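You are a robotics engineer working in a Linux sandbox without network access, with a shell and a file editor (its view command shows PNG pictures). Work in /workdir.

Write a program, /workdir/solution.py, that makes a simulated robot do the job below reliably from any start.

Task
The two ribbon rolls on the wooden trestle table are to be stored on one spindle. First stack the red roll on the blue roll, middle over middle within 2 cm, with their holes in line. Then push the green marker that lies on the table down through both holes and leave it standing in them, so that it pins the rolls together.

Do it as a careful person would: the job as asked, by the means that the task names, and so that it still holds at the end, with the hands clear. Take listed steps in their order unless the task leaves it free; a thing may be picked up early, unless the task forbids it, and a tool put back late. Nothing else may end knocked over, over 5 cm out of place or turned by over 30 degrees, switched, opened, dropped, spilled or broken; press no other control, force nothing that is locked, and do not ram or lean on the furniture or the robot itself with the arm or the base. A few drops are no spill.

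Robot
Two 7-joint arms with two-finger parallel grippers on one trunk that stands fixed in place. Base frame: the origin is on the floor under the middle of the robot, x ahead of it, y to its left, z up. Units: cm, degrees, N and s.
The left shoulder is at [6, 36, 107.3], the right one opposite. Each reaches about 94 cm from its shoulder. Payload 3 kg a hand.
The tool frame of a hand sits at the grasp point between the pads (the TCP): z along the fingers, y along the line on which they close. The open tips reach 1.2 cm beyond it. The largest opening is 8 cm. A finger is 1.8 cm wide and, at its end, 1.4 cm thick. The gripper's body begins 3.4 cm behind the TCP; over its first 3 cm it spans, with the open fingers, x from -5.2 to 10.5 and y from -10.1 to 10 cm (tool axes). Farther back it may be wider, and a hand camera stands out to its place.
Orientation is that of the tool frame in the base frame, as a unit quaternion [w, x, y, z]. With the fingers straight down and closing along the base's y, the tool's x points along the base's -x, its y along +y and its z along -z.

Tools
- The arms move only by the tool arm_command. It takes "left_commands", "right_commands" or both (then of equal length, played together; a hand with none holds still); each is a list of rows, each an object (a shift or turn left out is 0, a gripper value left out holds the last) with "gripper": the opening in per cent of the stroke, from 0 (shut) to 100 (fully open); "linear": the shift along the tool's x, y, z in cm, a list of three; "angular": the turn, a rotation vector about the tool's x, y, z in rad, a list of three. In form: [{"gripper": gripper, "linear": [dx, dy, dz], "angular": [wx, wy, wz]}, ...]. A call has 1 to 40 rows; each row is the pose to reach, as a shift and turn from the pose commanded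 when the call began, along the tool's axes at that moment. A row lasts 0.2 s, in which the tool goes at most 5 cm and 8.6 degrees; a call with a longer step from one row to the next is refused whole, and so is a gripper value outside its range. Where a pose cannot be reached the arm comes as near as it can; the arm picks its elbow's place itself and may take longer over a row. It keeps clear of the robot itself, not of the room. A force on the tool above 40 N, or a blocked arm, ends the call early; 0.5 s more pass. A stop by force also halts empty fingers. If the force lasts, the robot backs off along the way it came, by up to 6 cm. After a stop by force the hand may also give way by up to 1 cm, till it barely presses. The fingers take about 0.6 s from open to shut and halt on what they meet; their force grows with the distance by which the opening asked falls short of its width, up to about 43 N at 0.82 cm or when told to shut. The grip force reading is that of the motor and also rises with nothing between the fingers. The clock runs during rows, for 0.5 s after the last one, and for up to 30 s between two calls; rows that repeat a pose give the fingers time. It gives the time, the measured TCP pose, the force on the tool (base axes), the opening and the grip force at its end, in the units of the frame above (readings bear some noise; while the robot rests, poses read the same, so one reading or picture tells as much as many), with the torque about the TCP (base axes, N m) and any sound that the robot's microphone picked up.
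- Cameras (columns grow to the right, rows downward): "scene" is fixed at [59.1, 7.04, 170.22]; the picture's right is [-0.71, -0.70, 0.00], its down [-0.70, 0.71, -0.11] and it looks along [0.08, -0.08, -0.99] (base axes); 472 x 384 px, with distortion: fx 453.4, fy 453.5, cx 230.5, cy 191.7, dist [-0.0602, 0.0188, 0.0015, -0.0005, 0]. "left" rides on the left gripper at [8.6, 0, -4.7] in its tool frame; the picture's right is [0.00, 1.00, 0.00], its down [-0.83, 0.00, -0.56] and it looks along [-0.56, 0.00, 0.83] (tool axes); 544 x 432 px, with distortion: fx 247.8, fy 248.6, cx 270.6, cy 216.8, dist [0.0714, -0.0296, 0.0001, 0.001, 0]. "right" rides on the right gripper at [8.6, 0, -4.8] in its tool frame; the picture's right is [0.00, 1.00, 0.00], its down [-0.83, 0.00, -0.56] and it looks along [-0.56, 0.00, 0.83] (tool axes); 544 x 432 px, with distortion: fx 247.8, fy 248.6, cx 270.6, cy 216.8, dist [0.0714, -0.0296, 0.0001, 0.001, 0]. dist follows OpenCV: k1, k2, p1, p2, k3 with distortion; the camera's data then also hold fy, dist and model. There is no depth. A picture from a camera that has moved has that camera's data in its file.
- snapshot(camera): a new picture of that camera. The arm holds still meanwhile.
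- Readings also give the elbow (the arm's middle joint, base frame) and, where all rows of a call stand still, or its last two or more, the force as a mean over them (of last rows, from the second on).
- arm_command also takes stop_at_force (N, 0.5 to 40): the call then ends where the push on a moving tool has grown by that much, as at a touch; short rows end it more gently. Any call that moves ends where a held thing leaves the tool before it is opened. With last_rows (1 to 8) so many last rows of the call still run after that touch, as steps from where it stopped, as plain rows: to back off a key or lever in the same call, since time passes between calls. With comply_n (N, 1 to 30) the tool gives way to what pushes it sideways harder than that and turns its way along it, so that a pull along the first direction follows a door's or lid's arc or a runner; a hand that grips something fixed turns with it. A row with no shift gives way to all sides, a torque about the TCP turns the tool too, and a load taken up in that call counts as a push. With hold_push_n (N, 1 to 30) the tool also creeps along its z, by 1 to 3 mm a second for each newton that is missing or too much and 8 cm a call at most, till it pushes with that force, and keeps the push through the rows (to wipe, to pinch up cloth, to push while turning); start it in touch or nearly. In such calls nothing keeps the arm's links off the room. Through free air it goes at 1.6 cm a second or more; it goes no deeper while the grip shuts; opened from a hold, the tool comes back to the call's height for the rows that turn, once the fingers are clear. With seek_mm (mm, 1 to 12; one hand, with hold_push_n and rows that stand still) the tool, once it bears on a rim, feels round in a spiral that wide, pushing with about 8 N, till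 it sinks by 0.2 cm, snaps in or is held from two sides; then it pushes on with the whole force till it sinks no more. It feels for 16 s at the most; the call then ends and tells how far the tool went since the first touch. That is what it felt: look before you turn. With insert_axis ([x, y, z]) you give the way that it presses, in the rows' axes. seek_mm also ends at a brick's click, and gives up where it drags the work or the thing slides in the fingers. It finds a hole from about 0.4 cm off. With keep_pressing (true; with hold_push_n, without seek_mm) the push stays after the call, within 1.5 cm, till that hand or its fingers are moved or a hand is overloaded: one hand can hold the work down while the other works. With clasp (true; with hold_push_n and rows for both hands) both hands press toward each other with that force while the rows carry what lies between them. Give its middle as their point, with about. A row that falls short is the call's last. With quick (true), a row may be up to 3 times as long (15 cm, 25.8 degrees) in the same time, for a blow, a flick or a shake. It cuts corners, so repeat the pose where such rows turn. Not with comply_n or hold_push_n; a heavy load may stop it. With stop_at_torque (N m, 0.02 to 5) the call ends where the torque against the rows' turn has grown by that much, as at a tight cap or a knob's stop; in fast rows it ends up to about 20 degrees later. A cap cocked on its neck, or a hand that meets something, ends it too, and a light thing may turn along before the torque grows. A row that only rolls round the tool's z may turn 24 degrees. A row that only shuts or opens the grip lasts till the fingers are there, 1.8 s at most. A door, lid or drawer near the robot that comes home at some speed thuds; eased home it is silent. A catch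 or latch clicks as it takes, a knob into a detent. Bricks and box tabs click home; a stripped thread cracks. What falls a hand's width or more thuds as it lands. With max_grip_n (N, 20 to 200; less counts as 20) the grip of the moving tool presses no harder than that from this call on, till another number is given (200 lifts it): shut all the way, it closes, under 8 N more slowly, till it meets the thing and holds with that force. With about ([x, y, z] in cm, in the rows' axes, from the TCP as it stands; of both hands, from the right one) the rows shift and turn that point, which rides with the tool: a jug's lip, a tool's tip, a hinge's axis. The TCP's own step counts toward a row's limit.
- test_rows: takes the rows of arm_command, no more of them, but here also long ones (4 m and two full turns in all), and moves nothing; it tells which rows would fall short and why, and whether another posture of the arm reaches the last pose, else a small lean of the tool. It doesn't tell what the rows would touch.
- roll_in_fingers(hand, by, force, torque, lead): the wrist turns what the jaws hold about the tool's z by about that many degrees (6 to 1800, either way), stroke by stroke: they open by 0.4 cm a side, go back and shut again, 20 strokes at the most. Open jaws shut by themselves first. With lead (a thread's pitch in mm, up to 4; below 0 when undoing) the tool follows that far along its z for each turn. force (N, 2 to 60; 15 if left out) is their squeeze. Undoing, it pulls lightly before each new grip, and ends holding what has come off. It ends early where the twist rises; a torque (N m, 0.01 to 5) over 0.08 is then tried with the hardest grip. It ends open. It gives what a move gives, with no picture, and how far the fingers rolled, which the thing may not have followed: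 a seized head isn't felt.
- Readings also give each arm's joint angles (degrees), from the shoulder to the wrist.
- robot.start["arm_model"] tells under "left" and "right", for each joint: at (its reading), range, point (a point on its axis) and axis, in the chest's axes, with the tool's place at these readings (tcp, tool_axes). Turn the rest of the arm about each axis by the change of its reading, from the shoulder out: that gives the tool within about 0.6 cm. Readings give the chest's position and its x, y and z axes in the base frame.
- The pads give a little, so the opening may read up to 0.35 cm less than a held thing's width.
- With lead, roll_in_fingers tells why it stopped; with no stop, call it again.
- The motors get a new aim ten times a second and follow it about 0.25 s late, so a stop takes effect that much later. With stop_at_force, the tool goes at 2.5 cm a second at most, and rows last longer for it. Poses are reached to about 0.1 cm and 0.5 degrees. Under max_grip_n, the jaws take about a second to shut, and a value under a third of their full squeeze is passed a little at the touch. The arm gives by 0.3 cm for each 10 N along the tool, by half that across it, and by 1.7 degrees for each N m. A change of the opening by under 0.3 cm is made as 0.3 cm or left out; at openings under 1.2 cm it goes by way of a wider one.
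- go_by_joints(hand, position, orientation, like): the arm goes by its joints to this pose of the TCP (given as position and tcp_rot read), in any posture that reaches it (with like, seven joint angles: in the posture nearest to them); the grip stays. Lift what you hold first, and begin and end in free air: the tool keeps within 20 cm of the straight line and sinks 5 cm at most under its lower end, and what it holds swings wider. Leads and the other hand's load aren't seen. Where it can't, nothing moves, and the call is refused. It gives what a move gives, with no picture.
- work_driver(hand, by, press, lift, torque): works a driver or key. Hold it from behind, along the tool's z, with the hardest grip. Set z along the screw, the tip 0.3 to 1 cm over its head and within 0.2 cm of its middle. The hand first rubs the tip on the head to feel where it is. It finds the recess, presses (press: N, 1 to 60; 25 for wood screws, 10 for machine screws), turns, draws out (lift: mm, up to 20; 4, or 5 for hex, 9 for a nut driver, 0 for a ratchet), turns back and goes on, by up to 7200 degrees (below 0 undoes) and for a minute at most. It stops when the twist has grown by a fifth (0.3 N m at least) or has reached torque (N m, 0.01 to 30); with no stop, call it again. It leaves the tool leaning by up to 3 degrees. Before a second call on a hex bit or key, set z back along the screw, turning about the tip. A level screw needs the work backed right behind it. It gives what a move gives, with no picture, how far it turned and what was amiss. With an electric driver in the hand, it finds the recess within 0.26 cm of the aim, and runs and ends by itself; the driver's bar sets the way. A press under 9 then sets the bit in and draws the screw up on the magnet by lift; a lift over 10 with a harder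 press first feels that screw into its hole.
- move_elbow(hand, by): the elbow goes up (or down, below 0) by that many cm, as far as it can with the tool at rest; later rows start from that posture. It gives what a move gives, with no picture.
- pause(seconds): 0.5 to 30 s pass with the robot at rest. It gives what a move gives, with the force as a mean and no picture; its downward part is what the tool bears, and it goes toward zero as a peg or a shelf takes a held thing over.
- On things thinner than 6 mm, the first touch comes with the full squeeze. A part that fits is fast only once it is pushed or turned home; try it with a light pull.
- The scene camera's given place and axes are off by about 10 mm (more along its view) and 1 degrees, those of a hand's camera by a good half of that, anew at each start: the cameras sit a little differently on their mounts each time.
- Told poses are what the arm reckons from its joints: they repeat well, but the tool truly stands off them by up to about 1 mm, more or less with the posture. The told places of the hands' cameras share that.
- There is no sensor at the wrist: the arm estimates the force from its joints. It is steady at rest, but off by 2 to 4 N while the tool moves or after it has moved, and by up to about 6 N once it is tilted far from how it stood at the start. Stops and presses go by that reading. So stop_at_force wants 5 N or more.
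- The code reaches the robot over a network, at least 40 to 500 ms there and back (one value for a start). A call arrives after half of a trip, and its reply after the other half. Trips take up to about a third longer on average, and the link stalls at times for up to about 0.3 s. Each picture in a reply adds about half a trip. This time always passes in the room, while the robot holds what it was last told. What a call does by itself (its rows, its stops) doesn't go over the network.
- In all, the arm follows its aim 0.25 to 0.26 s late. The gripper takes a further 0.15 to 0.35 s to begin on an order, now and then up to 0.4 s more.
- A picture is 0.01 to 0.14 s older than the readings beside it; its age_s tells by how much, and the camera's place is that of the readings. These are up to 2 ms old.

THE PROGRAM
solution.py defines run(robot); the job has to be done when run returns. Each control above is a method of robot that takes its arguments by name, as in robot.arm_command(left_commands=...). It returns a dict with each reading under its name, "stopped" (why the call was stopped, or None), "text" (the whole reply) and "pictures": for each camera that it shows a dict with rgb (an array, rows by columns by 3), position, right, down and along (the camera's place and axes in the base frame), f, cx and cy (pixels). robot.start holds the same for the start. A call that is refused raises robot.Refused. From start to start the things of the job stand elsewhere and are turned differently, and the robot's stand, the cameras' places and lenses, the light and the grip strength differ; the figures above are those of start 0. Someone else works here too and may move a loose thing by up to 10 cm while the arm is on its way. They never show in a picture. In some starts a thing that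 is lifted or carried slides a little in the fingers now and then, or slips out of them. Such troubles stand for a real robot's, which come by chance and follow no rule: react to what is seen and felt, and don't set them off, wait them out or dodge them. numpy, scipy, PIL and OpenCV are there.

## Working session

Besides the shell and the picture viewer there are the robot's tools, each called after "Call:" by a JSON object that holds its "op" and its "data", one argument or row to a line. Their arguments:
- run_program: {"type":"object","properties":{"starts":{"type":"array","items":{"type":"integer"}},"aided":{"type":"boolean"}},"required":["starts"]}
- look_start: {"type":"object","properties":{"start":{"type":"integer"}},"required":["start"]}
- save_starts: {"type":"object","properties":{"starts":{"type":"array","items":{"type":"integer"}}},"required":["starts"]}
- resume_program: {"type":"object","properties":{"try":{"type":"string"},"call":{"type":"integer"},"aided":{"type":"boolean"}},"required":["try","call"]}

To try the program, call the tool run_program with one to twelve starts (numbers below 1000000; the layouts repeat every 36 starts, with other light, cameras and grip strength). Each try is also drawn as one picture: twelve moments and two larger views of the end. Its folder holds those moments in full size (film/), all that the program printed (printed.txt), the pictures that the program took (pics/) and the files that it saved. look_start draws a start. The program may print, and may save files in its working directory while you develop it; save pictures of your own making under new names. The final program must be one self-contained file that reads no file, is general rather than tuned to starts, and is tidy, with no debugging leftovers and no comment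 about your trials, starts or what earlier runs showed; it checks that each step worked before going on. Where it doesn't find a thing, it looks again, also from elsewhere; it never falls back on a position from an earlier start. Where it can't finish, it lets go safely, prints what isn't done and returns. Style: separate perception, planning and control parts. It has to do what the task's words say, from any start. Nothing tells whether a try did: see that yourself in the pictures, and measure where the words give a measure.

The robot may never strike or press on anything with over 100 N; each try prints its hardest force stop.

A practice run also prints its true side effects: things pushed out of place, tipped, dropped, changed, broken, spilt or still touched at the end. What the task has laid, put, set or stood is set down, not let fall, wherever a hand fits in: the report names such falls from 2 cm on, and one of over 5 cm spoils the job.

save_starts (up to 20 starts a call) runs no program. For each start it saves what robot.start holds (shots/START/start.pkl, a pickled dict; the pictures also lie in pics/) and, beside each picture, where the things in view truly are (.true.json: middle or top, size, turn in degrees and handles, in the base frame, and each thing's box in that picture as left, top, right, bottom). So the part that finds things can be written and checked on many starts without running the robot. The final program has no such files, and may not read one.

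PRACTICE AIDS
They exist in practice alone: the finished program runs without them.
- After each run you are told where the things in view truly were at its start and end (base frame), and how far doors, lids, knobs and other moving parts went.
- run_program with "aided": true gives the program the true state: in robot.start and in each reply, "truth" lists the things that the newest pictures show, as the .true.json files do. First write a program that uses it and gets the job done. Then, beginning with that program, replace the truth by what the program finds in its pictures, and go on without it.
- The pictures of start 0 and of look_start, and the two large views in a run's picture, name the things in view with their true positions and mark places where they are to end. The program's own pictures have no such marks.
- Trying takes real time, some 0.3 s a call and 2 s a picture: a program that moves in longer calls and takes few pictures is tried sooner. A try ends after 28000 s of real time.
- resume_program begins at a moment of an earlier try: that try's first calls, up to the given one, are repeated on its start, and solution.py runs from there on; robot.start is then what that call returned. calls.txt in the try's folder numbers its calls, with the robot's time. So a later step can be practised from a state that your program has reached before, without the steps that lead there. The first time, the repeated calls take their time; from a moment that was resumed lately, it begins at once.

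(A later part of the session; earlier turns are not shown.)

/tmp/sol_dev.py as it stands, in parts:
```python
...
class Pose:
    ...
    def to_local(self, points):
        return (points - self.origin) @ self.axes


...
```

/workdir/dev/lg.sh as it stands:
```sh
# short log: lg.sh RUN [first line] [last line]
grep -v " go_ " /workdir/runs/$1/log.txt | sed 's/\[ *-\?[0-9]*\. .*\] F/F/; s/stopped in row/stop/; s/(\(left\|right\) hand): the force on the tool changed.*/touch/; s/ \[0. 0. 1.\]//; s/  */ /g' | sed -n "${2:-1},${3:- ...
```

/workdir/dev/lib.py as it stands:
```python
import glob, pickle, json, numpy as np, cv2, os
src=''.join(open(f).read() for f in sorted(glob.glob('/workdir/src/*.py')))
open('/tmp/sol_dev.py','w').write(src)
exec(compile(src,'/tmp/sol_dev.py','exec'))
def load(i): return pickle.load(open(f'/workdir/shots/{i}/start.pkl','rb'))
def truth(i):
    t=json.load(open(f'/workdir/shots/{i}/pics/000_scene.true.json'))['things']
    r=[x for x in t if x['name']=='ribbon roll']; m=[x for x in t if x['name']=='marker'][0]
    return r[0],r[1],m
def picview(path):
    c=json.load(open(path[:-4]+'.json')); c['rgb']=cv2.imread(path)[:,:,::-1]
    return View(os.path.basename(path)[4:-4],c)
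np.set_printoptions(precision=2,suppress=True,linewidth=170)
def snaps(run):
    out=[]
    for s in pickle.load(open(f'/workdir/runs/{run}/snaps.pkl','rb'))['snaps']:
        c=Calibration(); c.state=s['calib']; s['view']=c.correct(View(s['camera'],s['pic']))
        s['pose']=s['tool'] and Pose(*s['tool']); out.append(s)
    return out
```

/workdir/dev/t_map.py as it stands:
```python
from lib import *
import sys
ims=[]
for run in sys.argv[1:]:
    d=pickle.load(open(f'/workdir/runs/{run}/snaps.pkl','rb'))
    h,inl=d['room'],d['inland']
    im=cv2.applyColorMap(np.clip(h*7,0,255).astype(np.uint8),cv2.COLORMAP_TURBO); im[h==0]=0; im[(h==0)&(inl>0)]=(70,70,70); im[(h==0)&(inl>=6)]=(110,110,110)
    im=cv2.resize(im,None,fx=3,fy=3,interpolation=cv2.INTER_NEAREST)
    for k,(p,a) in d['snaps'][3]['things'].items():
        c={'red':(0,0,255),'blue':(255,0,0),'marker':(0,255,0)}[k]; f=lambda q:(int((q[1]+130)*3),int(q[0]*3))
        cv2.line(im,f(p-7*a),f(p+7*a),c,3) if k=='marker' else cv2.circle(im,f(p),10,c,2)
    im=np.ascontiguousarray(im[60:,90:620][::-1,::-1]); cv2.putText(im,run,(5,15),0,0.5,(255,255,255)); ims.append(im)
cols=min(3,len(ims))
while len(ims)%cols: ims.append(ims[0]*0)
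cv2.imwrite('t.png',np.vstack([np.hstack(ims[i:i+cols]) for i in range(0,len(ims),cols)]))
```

Call:
{"op": "run_program", "data": {
  "starts": [0,2,3,5,8,24,26,32],
  "aided": true
}}

```text
start 0: the program ran to its end; ended at 134 s after 77 calls; force stops 0; side effects: none; picture: runs/007_start0/film.png
truly, at the start (base frame, cm): ribbon roll middle [77.8, 17.1, 77.2], turned 100.0 degrees; ribbon roll middle [89.2, 10.7, 77.2], turned -166.0 degrees; marker middle [65.8, -9.5, 76.7], turned 90.0 degrees; tissue middle [81.3, 38.9, 82.8], its own corners [[76.2, 46.8, 82.8], [76.4, 30.8, 82.8], [86.4, 30.9, 82.8], [86.2, 46.9, 82.8]], 100% lying open; tissue box middle [81.3, 38.9, 79.4], turned -93.0 degrees; duct tape roll middle [94.5, 34.1, 88.8], turned -3.0 degrees; webcam middle [94.6, 43.8, 88.6], turned -63.0 degrees
truly, at the end (base frame, cm): ribbon roll middle [89.3, 10.7, 79.6], turned 70.0 degrees; ribbon roll middle [89.2, 10.7, 77.2], turned -166.0 degrees; marker middle [89.3, 10.6, 82.9], turned -90.0 degrees
truly, parts that move: cassette radio rewind key slides from 0 (shut) to 4 (open) mm: -0 at the start, -0 to -0 on the way, -0 at the end; cassette radio play key slides from 0 (shut) to 4 (open) mm: -0 at the start, -0 to -0 on the way, -0 at the end; cassette radio forward key slides from 0 (shut) to 4 (open) mm: -0 at the start, -0 to -0 on the way, -0 at the end; cassette radio stop key slides from 0 (shut) to 4 (open) mm: -0 at the start, -0 to -0 on the way, -0 at the end; trestle table drawer slides from 0 (shut) to 336 (open) mm: 0 at the start, 0 to 0 on the way, 0 at the end; cassette radio cassette door turns from 0 (shut) to 48 (open) degrees: 0 at the start, 0 to 0 on the way, 0 at the end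; cassette radio mode switch slides from 0 (shut) to 36 (open) mm: 0 at the start, 0 to 0 on the way, 0 at the end; cassette radio tuning dial turns from 0 (shut) to 270 (open) degrees: 40 at the start, 40 to 40 on the way, 40 at the end
Done: the red roll lies on the blue one, and the marker stands in both holes.

start 2: the program ran to its end; ended at 128 s after 87 calls; force stops 0; side effects: none; picture: runs/007_start2/film.png
truly, at the start (base frame, cm): ribbon roll middle [82.2, 13.7, 77.2], turned -154.0 degrees; ribbon roll middle [71.0, -2.3, 77.2], turned 93.0 degrees; marker middle [61.2, -12.7, 76.7], turned 123.0 degrees; tissue middle [83.8, 32.1, 82.8], its own corners [[79.2, 40.3, 82.8], [78.4, 24.3, 82.8], [88.4, 23.9, 82.8], [89.2, 39.9, 82.8]], 100% lying open; tissue box middle [83.8, 32.1, 79.4], turned -97.0 degrees
truly, at the end (base frame, cm): ribbon roll middle [71.0, -2.4, 79.6], turned -169.0 degrees; ribbon roll middle [71.0, -2.3, 77.2], turned 93.0 degrees; marker middle [71.0, -2.4, 82.9], turned -150.0 degrees
truly, parts that move: trestle table drawer slides from 0 (shut) to 336 (open) mm: 0 at the start, 0 to 0 on the way, 0 at the end; cassette radio rewind key slides from 0 (shut) to 4 (open) mm: -0 at the start, -0 to -0 on the way, -0 at the end; cassette radio play key slides from 0 (shut) to 4 (open) mm: -0 at the start, -0 to -0 on the way, -0 at the end; cassette radio cassette door turns from 0 (shut) to 48 (open) degrees: 0 at the start, 0 to 0 on the way, 0 at the end; cassette radio forward key slides from 0 (shut) to 4 (open) mm: -0 at the start, -0 to -0 on the way, -0 at the end; cassette radio volume dial turns from 0 (shut) to 240 (open) degrees: 0 at the start, 0 to 0 on the way, 0 at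 the end; cassette radio tuning dial turns from 0 (shut) to 270 (open) degrees: 40 at the start, 40 to 40 on the way, 40 at the end
Setback: there is no clear way to the next pose.
Done: the red roll lies on the blue one, and the marker stands in both holes.

start 3: the program ran to its end; ended at 247 s after 162 calls; force stops 0; side effects: none; picture: runs/007_start3/film.png
truly, at the start (base frame, cm): ribbon roll middle [87.0, 20.1, 77.2], turned 179.0 degrees; ribbon roll middle [89.0, -15.2, 77.2], turned -8.0 degrees; marker middle [65.3, -1.2, 76.7], turned -165.0 degrees
truly, at the end (base frame, cm): ribbon roll middle [89.1, -15.2, 79.6], turned 175.0 degrees; ribbon roll middle [89.0, -15.2, 77.2], turned -8.0 degrees; marker middle [89.4, -15.4, 82.9], turned -15.0 degrees
truly, parts that move: trestle table drawer slides from 0 (shut) to 336 (open) mm: 0 at the start, 0 to 0 on the way, 0 at the end; cassette radio rewind key slides from 0 (shut) to 4 (open) mm: -0 at the start, -0 to -0 on the way, -0 at the end; cassette radio play key slides from 0 (shut) to 4 (open) mm: -0 at the start, -0 to -0 on the way, -0 at the end; cassette radio cassette door turns from 0 (shut) to 48 (open) degrees: 0 at the start, 0 to 0 on the way, 0 at the end; cassette radio volume dial turns from 0 (shut) to 240 (open) degrees: 0 at the start, 0 to 0 on the way, 0 at the end; cassette radio tuning dial turns from 0 (shut) to 270 (open) degrees: 40 at the start, 40 to 40 on the way, 40 at the end; cassette radio stop key slides from 0 (shut) to 4 (open) mm: -0 at the start, -0 to -0 on the way, -0 at the end; cassette radio forward key slides from 0 (shut) to 4 (open) mm: -0 at the start, -0 to -0 on the way, -0 at the end
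Setback: the marker is not where it was.
Setback: the marker slipped out of the fingers.
Done: the red roll lies on the blue one, and the marker stands in both holes.

start 5: the program ran to its end; ended at 123 s after 85 calls; force stops 0; side effects: none; picture: runs/007_start5/film.png
truly, at the start (base frame, cm): ribbon roll middle [88.4, 14.3, 77.2], turned -81.0 degrees; ribbon roll middle [87.8, -3.1, 77.2], turned 165.0 degrees; marker middle [61.1, -18.6, 76.7], turned -124.0 degrees; tissue middle [81.1, 37.5, 82.8], its own corners [[76.1, 45.6, 82.8], [76.0, 29.6, 82.8], [86.0, 29.5, 82.8], [86.1, 45.5, 82.8]], 100% lying open; tissue box middle [81.1, 37.5, 79.4], turned -94.0 degrees; duct tape roll middle [94.2, 32.5, 88.8], turned -4.0 degrees; webcam middle [94.5, 42.2, 88.6], turned -64.0 degrees; cable box middle [94.6, 37.0, 81.6], turned -94.0 degrees; wooden box middle [94.6, 37.0, 81.7], turned -94.0 degrees
truly, at the end (base frame, cm): ribbon roll middle [87.9, -3.2, 79.6], turned -141.0 degrees; ribbon roll middle [87.8, -3.1, 77.2], turned 165.0 degrees; marker middle [87.9, -3.1, 82.9], turned 95.0 degrees
truly, parts that move: cassette radio rewind key slides from 0 (shut) to 4 (open) mm: -0 at the start, -0 to -0 on the way, -0 at the end; cassette radio play key slides from 0 (shut) to 4 (open) mm: -0 at the start, -0 to -0 on the way, -0 at the end; cassette radio forward key slides from 0 (shut) to 4 (open) mm: -0 at the start, -0 to -0 on the way, -0 at the end; cassette radio stop key slides from 0 (shut) to 4 (open) mm: -0 at the start, -0 to -0 on the way, -0 at the end; cassette radio eject key slides from 0 (shut) to 4 (open) mm: -0 at the start, -0 to -0 on the way, -0 at the end; trestle table drawer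 slides from 0 (shut) to 336 (open) mm: 0 at the start, 0 to 0 on the way, 0 at the end; cassette radio tuning dial turns from 0 (shut) to 270 (open) degrees: 40 at the start, 40 to 40 on the way, 40 at the end; cassette radio cassette door turns from 0 (shut) to 48 (open) degrees: 0 at the start, 0 to 0 on the way, 0 at the end
Done: the red roll lies on the blue one, and the marker stands in both holes.

start 8: the program ran to its end; ended at 143 s after 82 calls; force stops 0; side effects: none; picture: runs/007_start8/film.png
truly, at the start (base frame, cm): ribbon roll middle [66.2, 14.5, 77.2], turned 102.0 degrees; ribbon roll middle [64.2, -10.9, 77.2], turned 175.0 degrees; marker middle [75.1, -13.6, 76.7], turned -40.0 degrees; tissue middle [80.5, 43.0, 82.8], its own corners [[74.9, 50.6, 82.8], [76.2, 34.6, 82.8], [86.2, 35.5, 82.8], [84.8, 51.4, 82.8]], 100% lying open; tissue box middle [80.5, 43.0, 79.4], turned -89.0 degrees; duct tape roll middle [94.1, 39.2, 88.8], turned 1.0 degrees; trestle table drawer middle [76.6, 7.2, 65.8], slid to 0.0 (shut 0.0, open 33.6); cable box middle [94.0, 43.7, 81.6], turned -89.0 degrees; webcam middle [93.4, 48.9, 88.6], turned -59.0 degrees; wooden box middle [94.0, 43.7, 81.7], turned -89.0 degrees; ballpoint pen middle [103.9, 28.1, 83.4], turned 4.0 degrees; ballpoint pen middle [105.5, 31.0, 83.4], turned 1.0 degrees
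truly, at the end (base frame, cm): ribbon roll middle [64.2, -11.0, 79.6], turned 102.0 degrees; ribbon roll middle [64.2, -10.9, 77.2], turned 175.0 degrees; marker middle [64.4, -11.0, 82.9], turned 2.0 degrees
truly, parts that move: trestle table drawer slides from 0 (shut) to 336 (open) mm: 0 at the start, 0 to 0 on the way, 0 at the end; cassette radio tuning dial turns from 0 (shut) to 270 (open) degrees: 40 at the start, 40 to 40 on the way, 40 at the end; cassette radio volume dial turns from 0 (shut) to 240 (open) degrees: 0 at the start, 0 to 0 on the way, 0 at the end; cassette radio cassette door turns from 0 (shut) to 48 (open) degrees: 0 at the start, 0 to 0 on the way, 0 at the end
Done: the red roll lies on the blue one, and the marker stands in both holes.

start 24: the program ran to its end; ended at 137 s after 88 calls; force stops 0; side effects: none; picture: runs/007_start24/film.png
truly, at the start (base frame, cm): ribbon roll middle [78.4, 19.5, 77.2], turned -169.0 degrees; ribbon roll middle [77.3, 5.4, 77.2], turned -42.0 degrees; marker middle [75.0, -7.4, 76.7], turned 90.0 degrees; tissue middle [76.5, 39.3, 82.8], its own corners [[71.1, 47.0, 82.8], [72.0, 31.0, 82.8], [82.0, 31.6, 82.8], [81.1, 47.5, 82.8]], 100% lying open; tissue box middle [76.5, 39.3, 79.4], turned -91.0 degrees; duct tape roll middle [90.0, 35.1, 88.8], turned -1.0 degrees; webcam middle [89.6, 44.8, 88.6], turned -61.0 degrees; cable box middle [90.1, 39.6, 81.6], turned -91.0 degrees; wooden box middle [90.1, 39.6, 81.7], turned -91.0 degrees
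truly, at the end (base frame, cm): ribbon roll middle [77.4, 5.3, 79.6], turned 176.0 degrees; ribbon roll middle [77.3, 5.4, 77.2], turned -41.0 degrees; marker middle [77.4, 5.2, 82.9], turned 178.0 degrees; tissue middle [76.5, 39.3, 82.8], its own corners [[71.1, 47.0, 82.8], [72.0, 31.0, 82.8], [82.0, 31.6, 82.8], [81.1, 47.5, 82.8]], 100% lying open
truly, parts that move: cassette radio rewind key slides from 0 (shut) to 4 (open) mm: -0 at the start, -0 to -0 on the way, -0 at the end; cassette radio play key slides from 0 (shut) to 4 (open) mm: -0 at the start, -0 to -0 on the way, -0 at the end; cassette radio forward key slides from 0 (shut) to 4 (open) mm: -0 at the start, -0 to -0 on the way, -0 at the end; cassette radio stop key slides from 0 (shut) to 4 (open) mm: -0 at the start, -0 to -0 on the way, -0 at the end; cassette radio eject key slides from 0 (shut) to 4 (open) mm: -0 at the start, -0 to -0 on the way, -0 at the end; trestle table drawer slides from 0 (shut) to 336 (open) mm: 0 at the start, 0 to 0 on the way, 0 at the end; cassette radio cassette door turns from 0 (shut) to 48 (open) degrees: 0 at the start, 0 to 0 on the way, 0 at the end; cassette radio volume dial turns from 0 (shut) to 240 (open) degrees: 0 at the start, 0 to 0 on the way, 0 at the end
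Setback: the marker is not where it was.
Done: the red roll lies on the blue one, and the marker stands in both holes.

start 26: the program ran to its end; ended at 125 s after 80 calls; force stops 0; side effects: none; picture: runs/007_start26/film.png
truly, at the start (base frame, cm): ribbon roll middle [72.1, -33.2, 77.2], turned -150.0 degrees; ribbon roll middle [72.2, -48.8, 77.2], turned 112.0 degrees; marker middle [55.5, -36.3, 76.7], turned 148.0 degrees; tissue middle [85.1, -20.9, 82.8], its own corners [[86.2, -11.5, 82.8], [76.2, -24.0, 82.8], [84.1, -30.3, 82.8], [94.0, -17.8, 82.8]], 100% lying open; trestle table drawer middle [57.7, -44.2, 65.8], slid to 0.0 (shut 0.0, open 33.6); tissue box middle [85.1, -20.9, 79.4], turned -133.0 degrees; letter middle [55.1, -89.0, 83.7], turned -123.0 degrees; cassette radio tuning dial middle [72.4, -80.1, 86.5], turned to 40.0 degrees (shut 0.0, open 270.0)
truly, at the end (base frame, cm): ribbon roll middle [72.3, -48.8, 79.6], turned -175.0 degrees; ribbon roll middle [72.2, -48.8, 77.2], turned 112.0 degrees; marker middle [72.3, -48.9, 82.9], turned -45.0 degrees
truly, parts that move: trestle table drawer slides from 0 (shut) to 336 (open) mm: 0 at the start, 0 to 0 on the way, 0 at the end; cassette radio tuning dial turns from 0 (shut) to 270 (open) degrees: 40 at the start, 40 to 40 on the way, 40 at the end; cassette radio eject key slides from 0 (shut) to 4 (open) mm: -0 at the start, -0 to -0 on the way, -0 at the end; cassette radio stop key slides from 0 (shut) to 4 (open) mm: -0 at the start, -0 to -0 on the way, -0 at the end; cassette radio forward key slides from 0 (shut) to 4 (open) mm: -0 at the start, -0 to -0 on the way, -0 at the end; cassette radio play key slides from 0 (shut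) to 4 (open) mm: -0 at the start, -0 to -0 on the way, -0 at the end; cassette radio rewind key slides from 0 (shut) to 4 (open) mm: -0 at the start, -0 to -0 on the way, -0 at the end; cassette radio volume dial turns from 0 (shut) to 240 (open) degrees: 0 at the start, 0 to 0 on the way, 0 at the end
Done: the red roll lies on the blue one, and the marker stands in both holes.

start 32: the program ran to its end; ended at 132 s after 75 calls; force stops 0; side effects: none; picture: runs/007_start32/film.png
truly, at the start (base frame, cm): ribbon roll middle [71.3, -42.6, 77.2], turned -172.0 degrees; ribbon roll middle [43.0, -52.7, 77.2], turned 64.0 degrees; marker middle [65.4, -62.6, 76.7], turned 154.0 degrees
truly, at the end (base frame, cm): ribbon roll middle [43.0, -52.7, 79.6], turned 146.0 degrees; ribbon roll middle [43.0, -52.7, 77.2], turned 64.0 degrees; marker middle [42.8, -52.3, 82.9], turned -150.0 degrees
truly, parts that move: cassette radio tuning dial turns from 0 (shut) to 270 (open) degrees: 40 at the start, 40 to 40 on the way, 40 at the end; cassette radio eject key slides from 0 (shut) to 4 (open) mm: -0 at the start, -0 to -0 on the way, -0 at the end; cassette radio stop key slides from 0 (shut) to 4 (open) mm: -0 at the start, -0 to -0 on the way, -0 at the end; cassette radio forward key slides from 0 (shut) to 4 (open) mm: -0 at the start, -0 to -0 on the way, -0 at the end; cassette radio aerial turns from 0 (shut) to 88 (open) degrees: 2 at the start, 2 to 2 on the way, 2 at the end; cassette radio play key slides from 0 (shut) to 4 (open) mm: -0 at the start, -0 to -0 on the way, -0 at the end; cassette radio volume dial turns from 0 (shut) to 240 (open) degrees: 0 at the start, 0 to 0 on the way, 0 at the end; cassette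 radio rewind key slides from 0 (shut) to 4 (open) mm: -0 at the start, -0 to -0 on the way, -0 at the end
Done: the red roll lies on the blue one, and the marker stands in both holes.
```

```bash
cd /workdir/dev && cat > rs.py <<'E'
"""compact per-run summary: moves of things, drift in the fingers, final tilt"""
from lib import *
import sys
for d in sorted(sum([glob.glob(f'/workdir/runs/{a}*') for a in sys.argv[1:]],[]),key=lambda d:(d.split('_start')[0],int(d.split('start')[1]))):
    run=os.path.basename(d); S=snaps(run); out=[]; last=None; prev={}
    for s in S:
        T=[t for t in s['truth'] or [] if t['name'] in ('ribbon roll','marker') and (t['centre'][0]<97 and t['centre'][1]<35 and abs(t['centre'][2]-83.1)>0.15 or t['name']!='marker')]
        if s['load']:
            nm='marker' if s['load'][0]=='marker' else 'ribbon roll'
            c=[t for t in T if t['name']==nm]
            if c:
                t=min(c,key=lambda t:np.linalg.norm(t['centre']-s['pose'].origin)); l=s['pose'].to_local(np.array(t['centre']))
                if last is not None and np.linalg.norm(l-last)>0.17: out.append(f"#{s['n']} {s['load'][0]} drift {l-last} tilt {t['tilt']}")
                last=l
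        else: last=None
    m=[t for t in S[-1]['truth'] or [] if t['name']=='marker']
    log=open(d+'/log.txt').read()
    print(run,'tilt',[t['tilt'] for t in m],'side looks',log.count('plan_side_look'),'surveys',log.count('survey ->'),'lays',log.count('lay_down ->'),'lowerNone',sum('find_lower' in l and 'None' in l for l in log.split('\n')),*out)
E
python3 rs.py 007; cd ..; grep -n -B6 -A3 "no clear" runs/007_start2/log.txt | cut -c1-200;  grep -n -B14 -A12 "slipped" runs/007_start3/log.txt | cut -c1-200
```

```text
007_start0 tilt [90, 19] side looks 0 surveys 1 lays 0 lowerNone 1
007_start2 tilt [90, 19] side looks 1 surveys 1 lays 0 lowerNone 1
007_start3 tilt [90] side looks 0 surveys 2 lays 1 lowerNone 1 #93 red drift [-0.07  0.16 -0.03] tilt 0
007_start5 tilt [90, 19] side looks 1 surveys 1 lays 0 lowerNone 1 #68 marker drift [ 0.18 -0.08  0.06] tilt 91
007_start8 tilt [90] side looks 1 surveys 1 lays 0 lowerNone 1 #67 marker drift [-0.09  0.13  0.13] tilt 93
007_start24 tilt [90, 19] side looks 0 surveys 1 lays 0 lowerNone 2 #45 red drift [-0.08  0.13 -0.15] tilt 0 #48 red drift [ 0.13 -0.08  0.18] tilt 0
007_start26 tilt [90, 19] side looks 0 surveys 1 lays 0 lowerNone 1
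007_start32 tilt [89] side looks 0 surveys 1 lays 0 lowerNone 1 #43 red drift [0.15 0.06 0.08] tilt 0
58-    sight left red -> Roll([82.37 13.68 78.35] [0. 0. 1.]) 
59-    sight left blue -> Roll([71.11 -2.35 78.35] [0. 0. 1.]) 
60-    sight left marker -> Marker([ 61.22 -12.81  76.66] [0.84 0.54 0.  ]) 
61-25 arm l 40.1 [55.89, -16.12, 111.96] [  33.   14.   13.  111.  -10.   14. -173.] F [-2.2, 2.2, -1.6] w 7.99 
62-    survey -> None [8.9s]
63-    plan_grasp red left -> Option(left [82.3  13.55 77.95] z[ 0.25  0.43 -0.87] q[ 26.  59.  -7.  59. -27.  61. -84.] c1.9) 
64:   !! calibrate there is no clear way to the next pose
65:   !! fetch there is no clear way to the next pose
66-    plan_grasp red left -> Option(left [82.3  13.55 77.95] z[ 0.25  0.43 -0.87] q[ 26.  59.  -7.  59. -27.  61. -84.] c1.9) 
67-26 go_ l 43.4 [58.94, -10.18, 107.11] [  28.   15.   13.  111.    4.   23. -127.] F [-1.5, -0.6, -0.3] w 7.99 
68-27 go_ l 45.4 [61.97, -4.29, 102.22] [ 21.  18.  14. 109.  17.  32. -80.] F [-0.4, -0.1, -0.5] w 7.99 
247-    find_standing_marker Roll([ 89.15 -15.16  80.78] [0. 0. 1.]) -> None 
248-    sight right marker -> Marker([74.78 -1.71 76.69] [-0.3   0.95  0.  ]) 
249-126 arm r 196.5 [75.29, -3.2, 77.55] [13. 65. 10. 62. 29. 56. 72.] F [-1.8, -1.3, 0.3] w 4.59 stopped in row 19 (right hand): the force on the tool changed by as much as
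250-    lower -> -0.02 
251-127 arm r 197.6 [75.3, -3.2, 77.62] [13. 65. 10. 63. 29. 56. 72.] F [-1.8, -0.8, -0.5] w 4.59 
252-128 arm r 199.0 [75.3, -3.2, 77.62] [13. 65. 10. 63. 29. 56. 72.] F [-1.8, -0.8, -0.4] w 1.52 
253-129 arm r 199.9 [75.3, -3.2, 77.62] [13. 65. 10. 63. 29. 56. 72.] F [-1.8, -0.8, -0.4] w 1.52 
254-130 snap right [([89.1, -15.2, 79.6], 175.0, 0), ([89.0, -15.2, 77.2], -8.0, 0), ([74.8, -1.7, 76.7], -162.0, 0)]
255-    search -> Marker([74.74 -1.43 76.69] [-0.3   0.95  0.  ]) [ 0.28 -0.01  0.  ] 0.89 
256-    find_marker_end Marker([74.82 -1.7  76.69] [-0.3   0.95  0.  ]) 1 -> [72.64  5.14 76.69] 0.00 
257-131 arm r 201.6 [75.32, -3.22, 81.88] [13. 60.  9. 65. 29. 58. 74.] F [-2.3, -0.9, -1.6] w 1.52 
258-    fetch marker -> None 
259-132 go_ r 202.7 [75.35, -3.35, 83.82] [13. 58.  9. 66. 29. 60. 74.] F [-1.9, 0.4, -0.1] w 1.52 
260-133 go_ r 203.8 [75.69, -3.82, 83.76] [16. 58.  6. 66. 25. 59. 76.] F [-1.5, 2.5, 0.5] w 0.0 stopped (right hand): the held thing left the tool; the commanded pose is n
261:   !! pin the marker slipped out of the fingers
262-134 arm r 204.8 [75.75, -4.13, 84.84] [15. 56.  6. 66. 25. 60. 76.] F [-1.6, -0.7, 0.1] w 0.0 
263-135 arm r 206.7 [75.75, -4.13, 84.83] [15. 56.  6. 66. 25. 60. 76.] F [-1.7, -0.7, 0.2] w 7.99 
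264-136 snap right [([89.1, -15.2, 79.6], 175.0, 0), ([89.0, -15.2, 77.2], -8.0, 0), ([73.9, -2.4, 76.7], 22.0, 120)]
265-    search -> Marker([ 88.01 -14.02  81.82] [ 0.38 -0.38 -0.85]) [-0.86 -0.86 -2.13] 0.00 
266-    search -> Marker([ 88.01 -14.02  81.82] [-0.38  0.38  0.85]) [-0.86 -0.86 -2.13] 0.00 
267-    find_standing_marker Roll([ 89.15 -15.16  80.78] [0. 0. 1.]) -> None 
268-    sight right marker 30 -> Marker([73.95 -2.43 76.72] [-0.38  0.92  0.  ]) 
269-    search marker -> None 
270-    plan_grasp marker right -> Option(right [74.56 -3.91 77.61] z[-0.21  0.5  -0.84] q[13. 54.  8. 67. 30. 65. 71.] c0.1) 
271-137 go_ r 208.3 [74.6, -3.94, 87.59] [12. 54. 10. 68. 28. 64. 72.] F [-0.8, 0.3, -0.1] w 7.99 
272-138 arm r 210.0 [74.55, -3.9, 87.6] [12. 54. 10. 68. 28. 64. 72.] F [-0.8, 0.2, 0.3] w 4.59 
273-139 snap right [([89.1, -15.2, 79.6], 175.0, 0), ([89.0, -15.2, 77.2], -8.0, 0), ([73.9, -2.4, 76.7], 22.0, 120)]
```

```bash
cd /workdir/dev && python3 t_map.py 007_start{0,2,3,5,8,24,26,32}
```

```text
(no output)
```

View /workdir/dev/t.png

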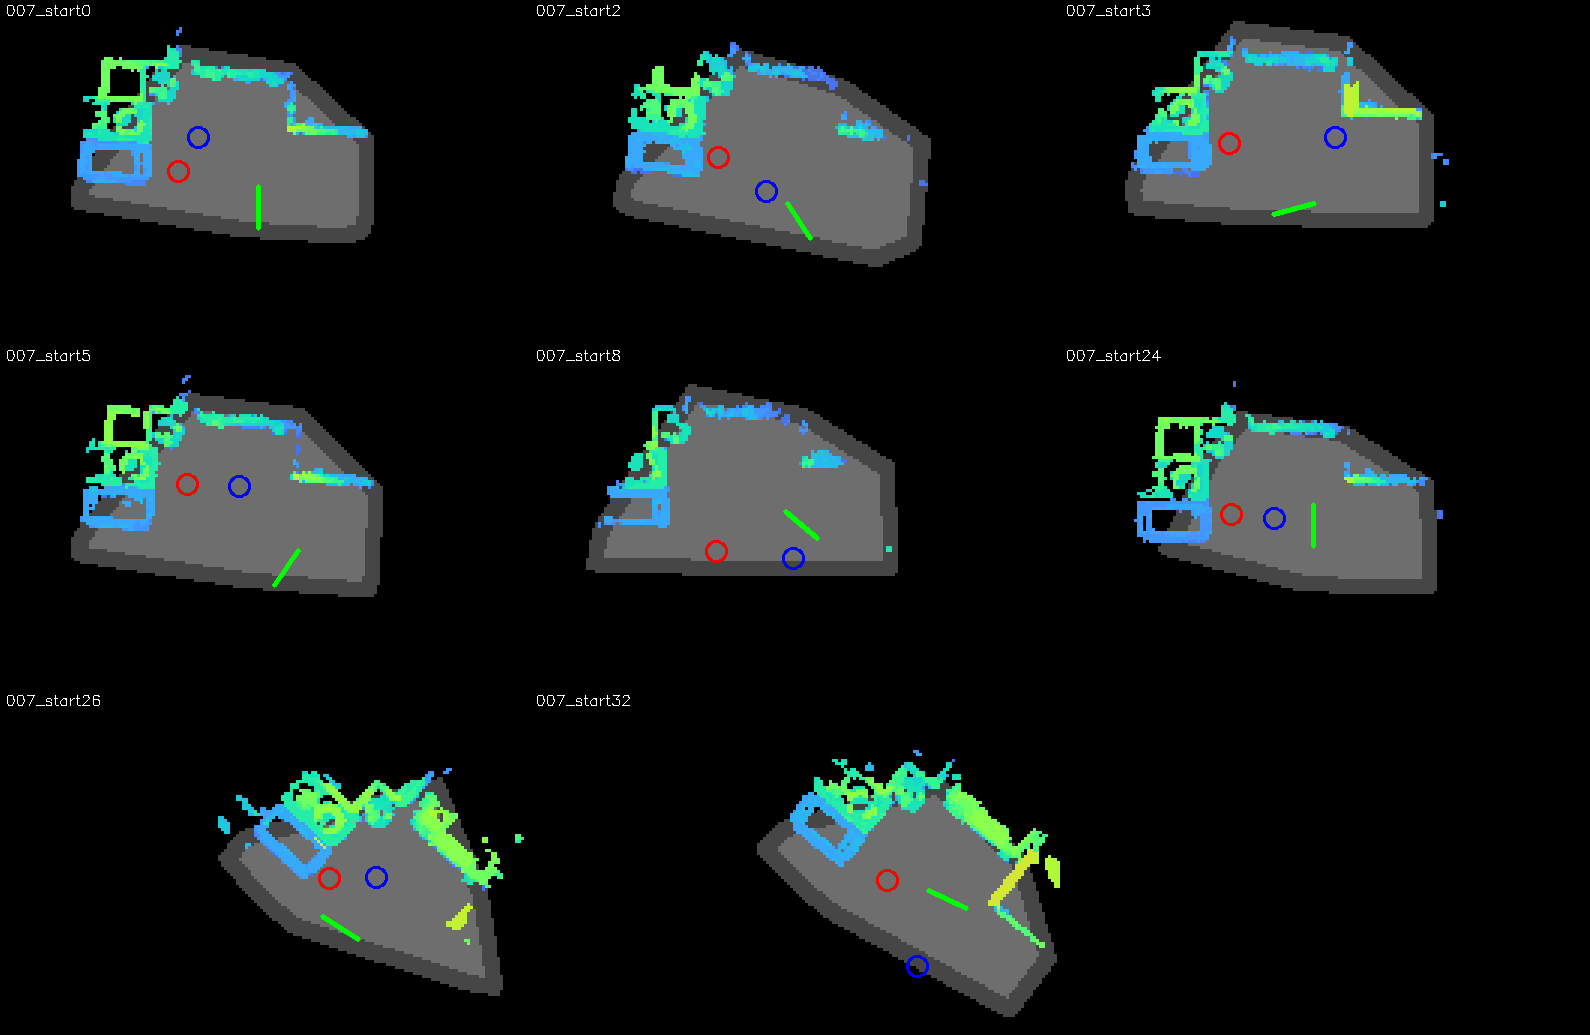

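```bash
cd /workdir; for s in 2 5 8; do echo == $s; sh dev/lg.sh 007_start$s | awk '/plan_grasp marker/{f=1} f' | grep -v "standing\|lower_roll\|\] 0.0[0-9] *$\|\] -0.0[0-9] *$" | sed 's/snap \(left\|right\) \[([^)]*), ([^)]*),/snap \1/' | sed -n '9,40p'; done
```

```text
== 2
 sight left marker -> Marker([ 61.26 -12.7 76.7 ] [ 0.84 0.54 -0. ]) 
61 arm l 92.4 [59.86, -13.55, 77.52] F [-1.1, 1.1, 1.2] w 4.6 stop 19 touch
 lower -> -0.12 
62 arm l 93.4 [59.88, -13.54, 77.61] F [-0.7, 0.8, -0.8] w 4.6 
63 arm l 94.8 [59.87, -13.57, 77.71] F [-0.2, 1.3, 1.6] w 1.52 
64 arm l 95.6 [59.87, -13.56, 77.71] F [-0.3, 1.4, 1.7] w 1.52 
65 snap left ([61.6, -13.2, 76.7], 101.0, 3)]
 search -> Marker([ 61.78 -13.18 76.7 ] [0.98 0.19 0. ]) [0.3 0.17 0. ] 0.90 
66 arm l 97.2 [59.87, -13.54, 81.8] F [-1.1, 2.0, -2.7] w 1.52 
 fetch marker -> None [1.5s]
71 snap left ([71.1, 2.6, 91.3], -177.0, 90)]
 sight left red -> Roll([71.02 -2.43 80.76]) 
 search -> Marker([71.13 2.59 91.33] [-0.01 -0. -1. ]) [-0.05 -0.05 0. ] 0.92 
72 arm l 105.1 [71.14, -1.3, 90.65] F [-0.1, 1.0, -0.3] w 1.32 
73 snap left ([71.1, -2.3, 88.8], -150.0, 90)]
 search -> Marker([71.14 -2.3 89.19] [ 0.01 0. -1. ]) [-0.44 0.04 0. ] 0.79 
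 plan_side_look left -> Option(right [ 55.85 -5.4 107.54] z[ 0.2 0.05 -0.98] q[ 32. 1. -0. 120. -5. 48. 20.] c2.7) 
77 snap right ([71.1, -2.3, 88.8], -150.0, 90)]
 search -> Marker([71.1 -2.36 89.22] [ 0. 0.02 -1. ]) [ 0. -0.08] 0.54 
 find_held_marker Marker([71.1 -2.29 89.22] [ 0. 0.01 -1. ]) 1 -> Marker([71.1 -2.36 89.22] [ 0. 0.02 -1. ]) 
78 arm l 114.8 [71.14, -1.34, 84.73] F [-0.1, 0.4, 0.5] w 1.32 stop 22 touch
 lower -> 0.43 
79 arm l 116.4 [71.14, -1.34, 84.72] F [-0.1, 0.3, -0.1] w 4.62 
80 arm l 118.4 [71.3, 6.26, 89.55] F [-0.1, -1.1, -1.7] w 4.62 
81 snap left ([71.0, -2.4, 82.9], -150.0, 90)]
 sight left red -> Roll([71.01 -2.46 80.75]) 
 search -> Marker([71.11 -1.89 82.85] [-0.01 -0.03 -1. ]) [-0.51 0.09 0.71] 0.84 
 search -> Marker([71.11 -1.57 82.81] [0.01 0.1 0.99]) [-0.86 0.08 0.27] 0.77 
 sight left marker 14 -> Marker([71.11 -1.89 82.85] [-0.01 -0.03 -1. ]) 
 pin Option(left [71.11 -1.35 84.86] z[-0.02 -0.84 -0.54] q[ 7. 39. 12. 93. 65. 54. -118.] c0.5) -> None 
calib 75.95035272819828 [ 0.4 0.37 -1.61 0. 0. 0. -0.01 -0.29 -0.34 0.01 0. -0. ]
== 5
 lower -> -0.07 
60 arm l 86.7 [59.75, -17.65, 77.63] F [-1.3, -0.5, 1.6] w 4.56 
61 arm l 88.5 [59.75, -17.66, 77.63] F [-1.3, -0.6, 1.6] w 1.52 
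62 arm l 89.2 [59.75, -17.66, 77.63] F [-1.2, -0.6, 1.5] w 1.52 
63 snap left ([61.1, -18.6, 76.7], -124.0, 0)]
 search -> Marker([ 60.93 -18.45 76.85] [-0.83 0.55 -0.11]) [ 0.2 -0.04 -1. ] 0.91 
 find_marker_end Marker([ 61.08 -18.55 76.69] [-0.83 0.56 -0. ]) -1 -> [ 66.99 -22.49 76.69] -1.00 
64 arm l 90.8 [59.71, -17.63, 81.75] F [-0.2, -0.4, 0.5] w 1.52 
 fetch marker -> None 
68 snap left ([83.5, -0.7, 91.2], 95.0, 91)]
 sight left red -> Roll([87.9 -3.21 80.77]) 
 search -> Marker([83.62 -0.74 91.12] [-0.03 0.02 1. ]) [-0.04 -0.08 0.33] 0.86 
 find_marker_end Marker([83.58 -0.69 91.23] [-0. -0. 1.]) -1 -> [83.54 -0.75 84.37] 0.33 
69 arm l 98.0 [87.05, -2.78, 90.67] F [-2.1, -0.3, 1.5] w 1.36 
70 snap left ([87.8, -3.2, 88.9], 95.0, 91)]
 search -> Marker([87.77 -3.19 89.79] [ 0.11 -0.07 0.99]) [-0.52 0.06 -1.11] 0.80 
 find_marker_end Marker([87.86 -3.26 88.91]) -1 -> [87.89 -3.23 82.53] -1.11 
 plan_side_look left -> Option(right [ 79.14 -16.49 107.56] z[ 0.1 0.18 -0.98] q[ 12. 35. 1. 70. 9. 67. -50.] c1.9) 
74 snap right ([87.8, -3.2, 88.9], 95.0, 91)]
 search -> Marker([87.82 -3.17 89.33] [-0.02 0.01 1. ]) [ 0.08 -0.05] 0.61 
 find_held_marker Marker([87.85 -3.19 89.36] [-0. -0. 1.]) -1 -> Marker([87.82 -3.17 89.33] [-0.02 0.01 1. ]) 
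75 arm l 108.4 [87.13, -2.72, 84.64] F [-1.7, -0.1, 2.9] w 1.36 stop 22 touch
 lower -> 0.48 
76 arm l 109.9 [87.13, -2.73, 84.64] F [-1.6, -0.2, 2.6] w 4.56 
77 arm l 111.7 [80.57, 0.96, 89.62] F [-1.3, -1.1, 1.2] w 4.56 
78 snap left ([87.9, -3.1, 82.9], 95.0, 90)]
 sight left red -> Roll([87.9 -3.21 80.78]) 
 search -> Marker([88.42 -3.37 82.85] [-0.09 0.03 -1. ]) [ 0.11 0.33 -0.27] 0.70 
 search -> Marker([87.55 -2.86 82.88] [ 0.01 -0.01 1. ]) [-0.36 -0.36 1.07] 0.85 
 sight left marker 14 -> Marker([87.55 -2.86 82.88] [ 0.01 -0.01 1. ]) 
 pin Option(left [87.08 -2.74 84.7 ] z[ 0.73 -0.42 -0.54] q[ 17. 55. 14. 83. 9. -13. -21.] c0.8) -> None 
calib 75.9776305470835 [ 0.26 0.11 0.52 0. -0. -0.01 0.11 -0.06 -0.61 0. 0.01 -0. ]
== 8
 lower -> -0.18 
60 arm l 105.8 [74.01, -14.79, 77.54] F [0.5, -0.9, 0.4] w 4.54 
61 arm l 108.0 [74.07, -14.85, 77.79] F [2.1, -1.2, 2.8] w 1.36 
62 arm l 109.0 [74.06, -14.84, 77.79] F [1.5, -1.0, 2.9] w 1.36 
63 snap left ([75.7, -14.4, 76.8], -76.0, 25)]
 search -> Marker([ 75.64 -14.43 76.74] [-0.97 -0.25 -0.04]) [ 0.18 -0.38 -0.33] 0.88 
 find_marker_end Marker([ 75.59 -14.51 76.68] [-0.98 -0.21 0. ]) -1 -> [ 82.44 -12.67 76.68] -0.33 
64 arm l 111.1 [74.0, -14.77, 81.7] F [-0.3, -0.7, -0.6] w 1.36 
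 fetch marker -> None 
67 snap left ([66.6, -6.7, 91.2], 1.0, 93)]
 sight left red -> Roll([ 64.17 -11.01 80.73]) 
 search -> Marker([66.52 -6.8 90.83] [-0. 0.09 1. ]) [-0.01 0.38 0.78] 0.89 
 find_marker_end Marker([66.52 -6.61 91.13] [-0. -0. 1.]) -1 -> [66.86 -6.79 84.26] 0.78 
 plan_side_look left -> Option(right [ 51.22 -5.64 109.78] z[ 0.21 -0. -0.98] q[ 35. -7. 0. 125. -9. 52. 40.] c3.3) 
70 snap right ([66.6, -6.6, 91.2], 1.0, 93)]
 search -> Marker([66.61 -6.5 91.06] [-0.02 0.05 1. ]) [ 0.23 -0.08] 0.87 
 find_held_marker Marker([66.6 -6.52 91.15] [-0.04 0.02 1. ]) -1 -> Marker([66.61 -6.5 91.06] [-0.02 0.05 1. ]) 
71 arm l 121.7 [64.57, -10.17, 90.69] F [1.4, 1.1, -0.1] w 1.34 
72 snap left ([64.1, -11.1, 88.9], 1.0, 90)]
 search -> Marker([ 64.03 -11.12 88.71] [0.02 0.03 1. ]) [-0.03 -0.01 0.33] 0.90 
 find_marker_end Marker([ 64.07 -11.06 88.82] [ 0.01 -0. 1. ]) -1 -> [ 64.02 -11.05 81.95] 0.33 
73 arm l 127.6 [64.78, -10.07, 84.94] F [0.8, -0.1, -0.3] w 1.34 stop 23 touch
 lower -> 0.27 
74 arm l 129.6 [64.7, -10.12, 84.92] F [1.3, -0.2, -1.2] w 4.64 
75 arm l 131.8 [68.23, -3.52, 90.09] F [-0.2, -1.8, -0.7] w 4.64 
76 snap left ([64.4, -11.0, 82.9], 2.0, 90)]
 sight left red -> Roll([ 64.18 -11. 80.72]) 
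 search -> Marker([ 63.94 -11.79 82.77] [ 0.04 0.12 -0.99]) [ 0.54 -0.17 -0.04] 0.88 
 search -> Marker([ 64.03 -11.63 82.82]) [ 0.63 -0.15 1.02] 0.94 
 sight left marker 14 -> Marker([ 64.03 -11.63 82.82]) 
 pin Option(left [64.66 -9.99 84.6 ] z[-0.38 -0.75 -0.54] q[ 13. 50. 14. 75. 49. 71. -121.] c0.4) -> None 
calib 75.92189732330019 [ 0.14 0.12 -0.22 -0. 0. -0. -0.04 0.39 0.24 -0.01 -0. 0. ]
```

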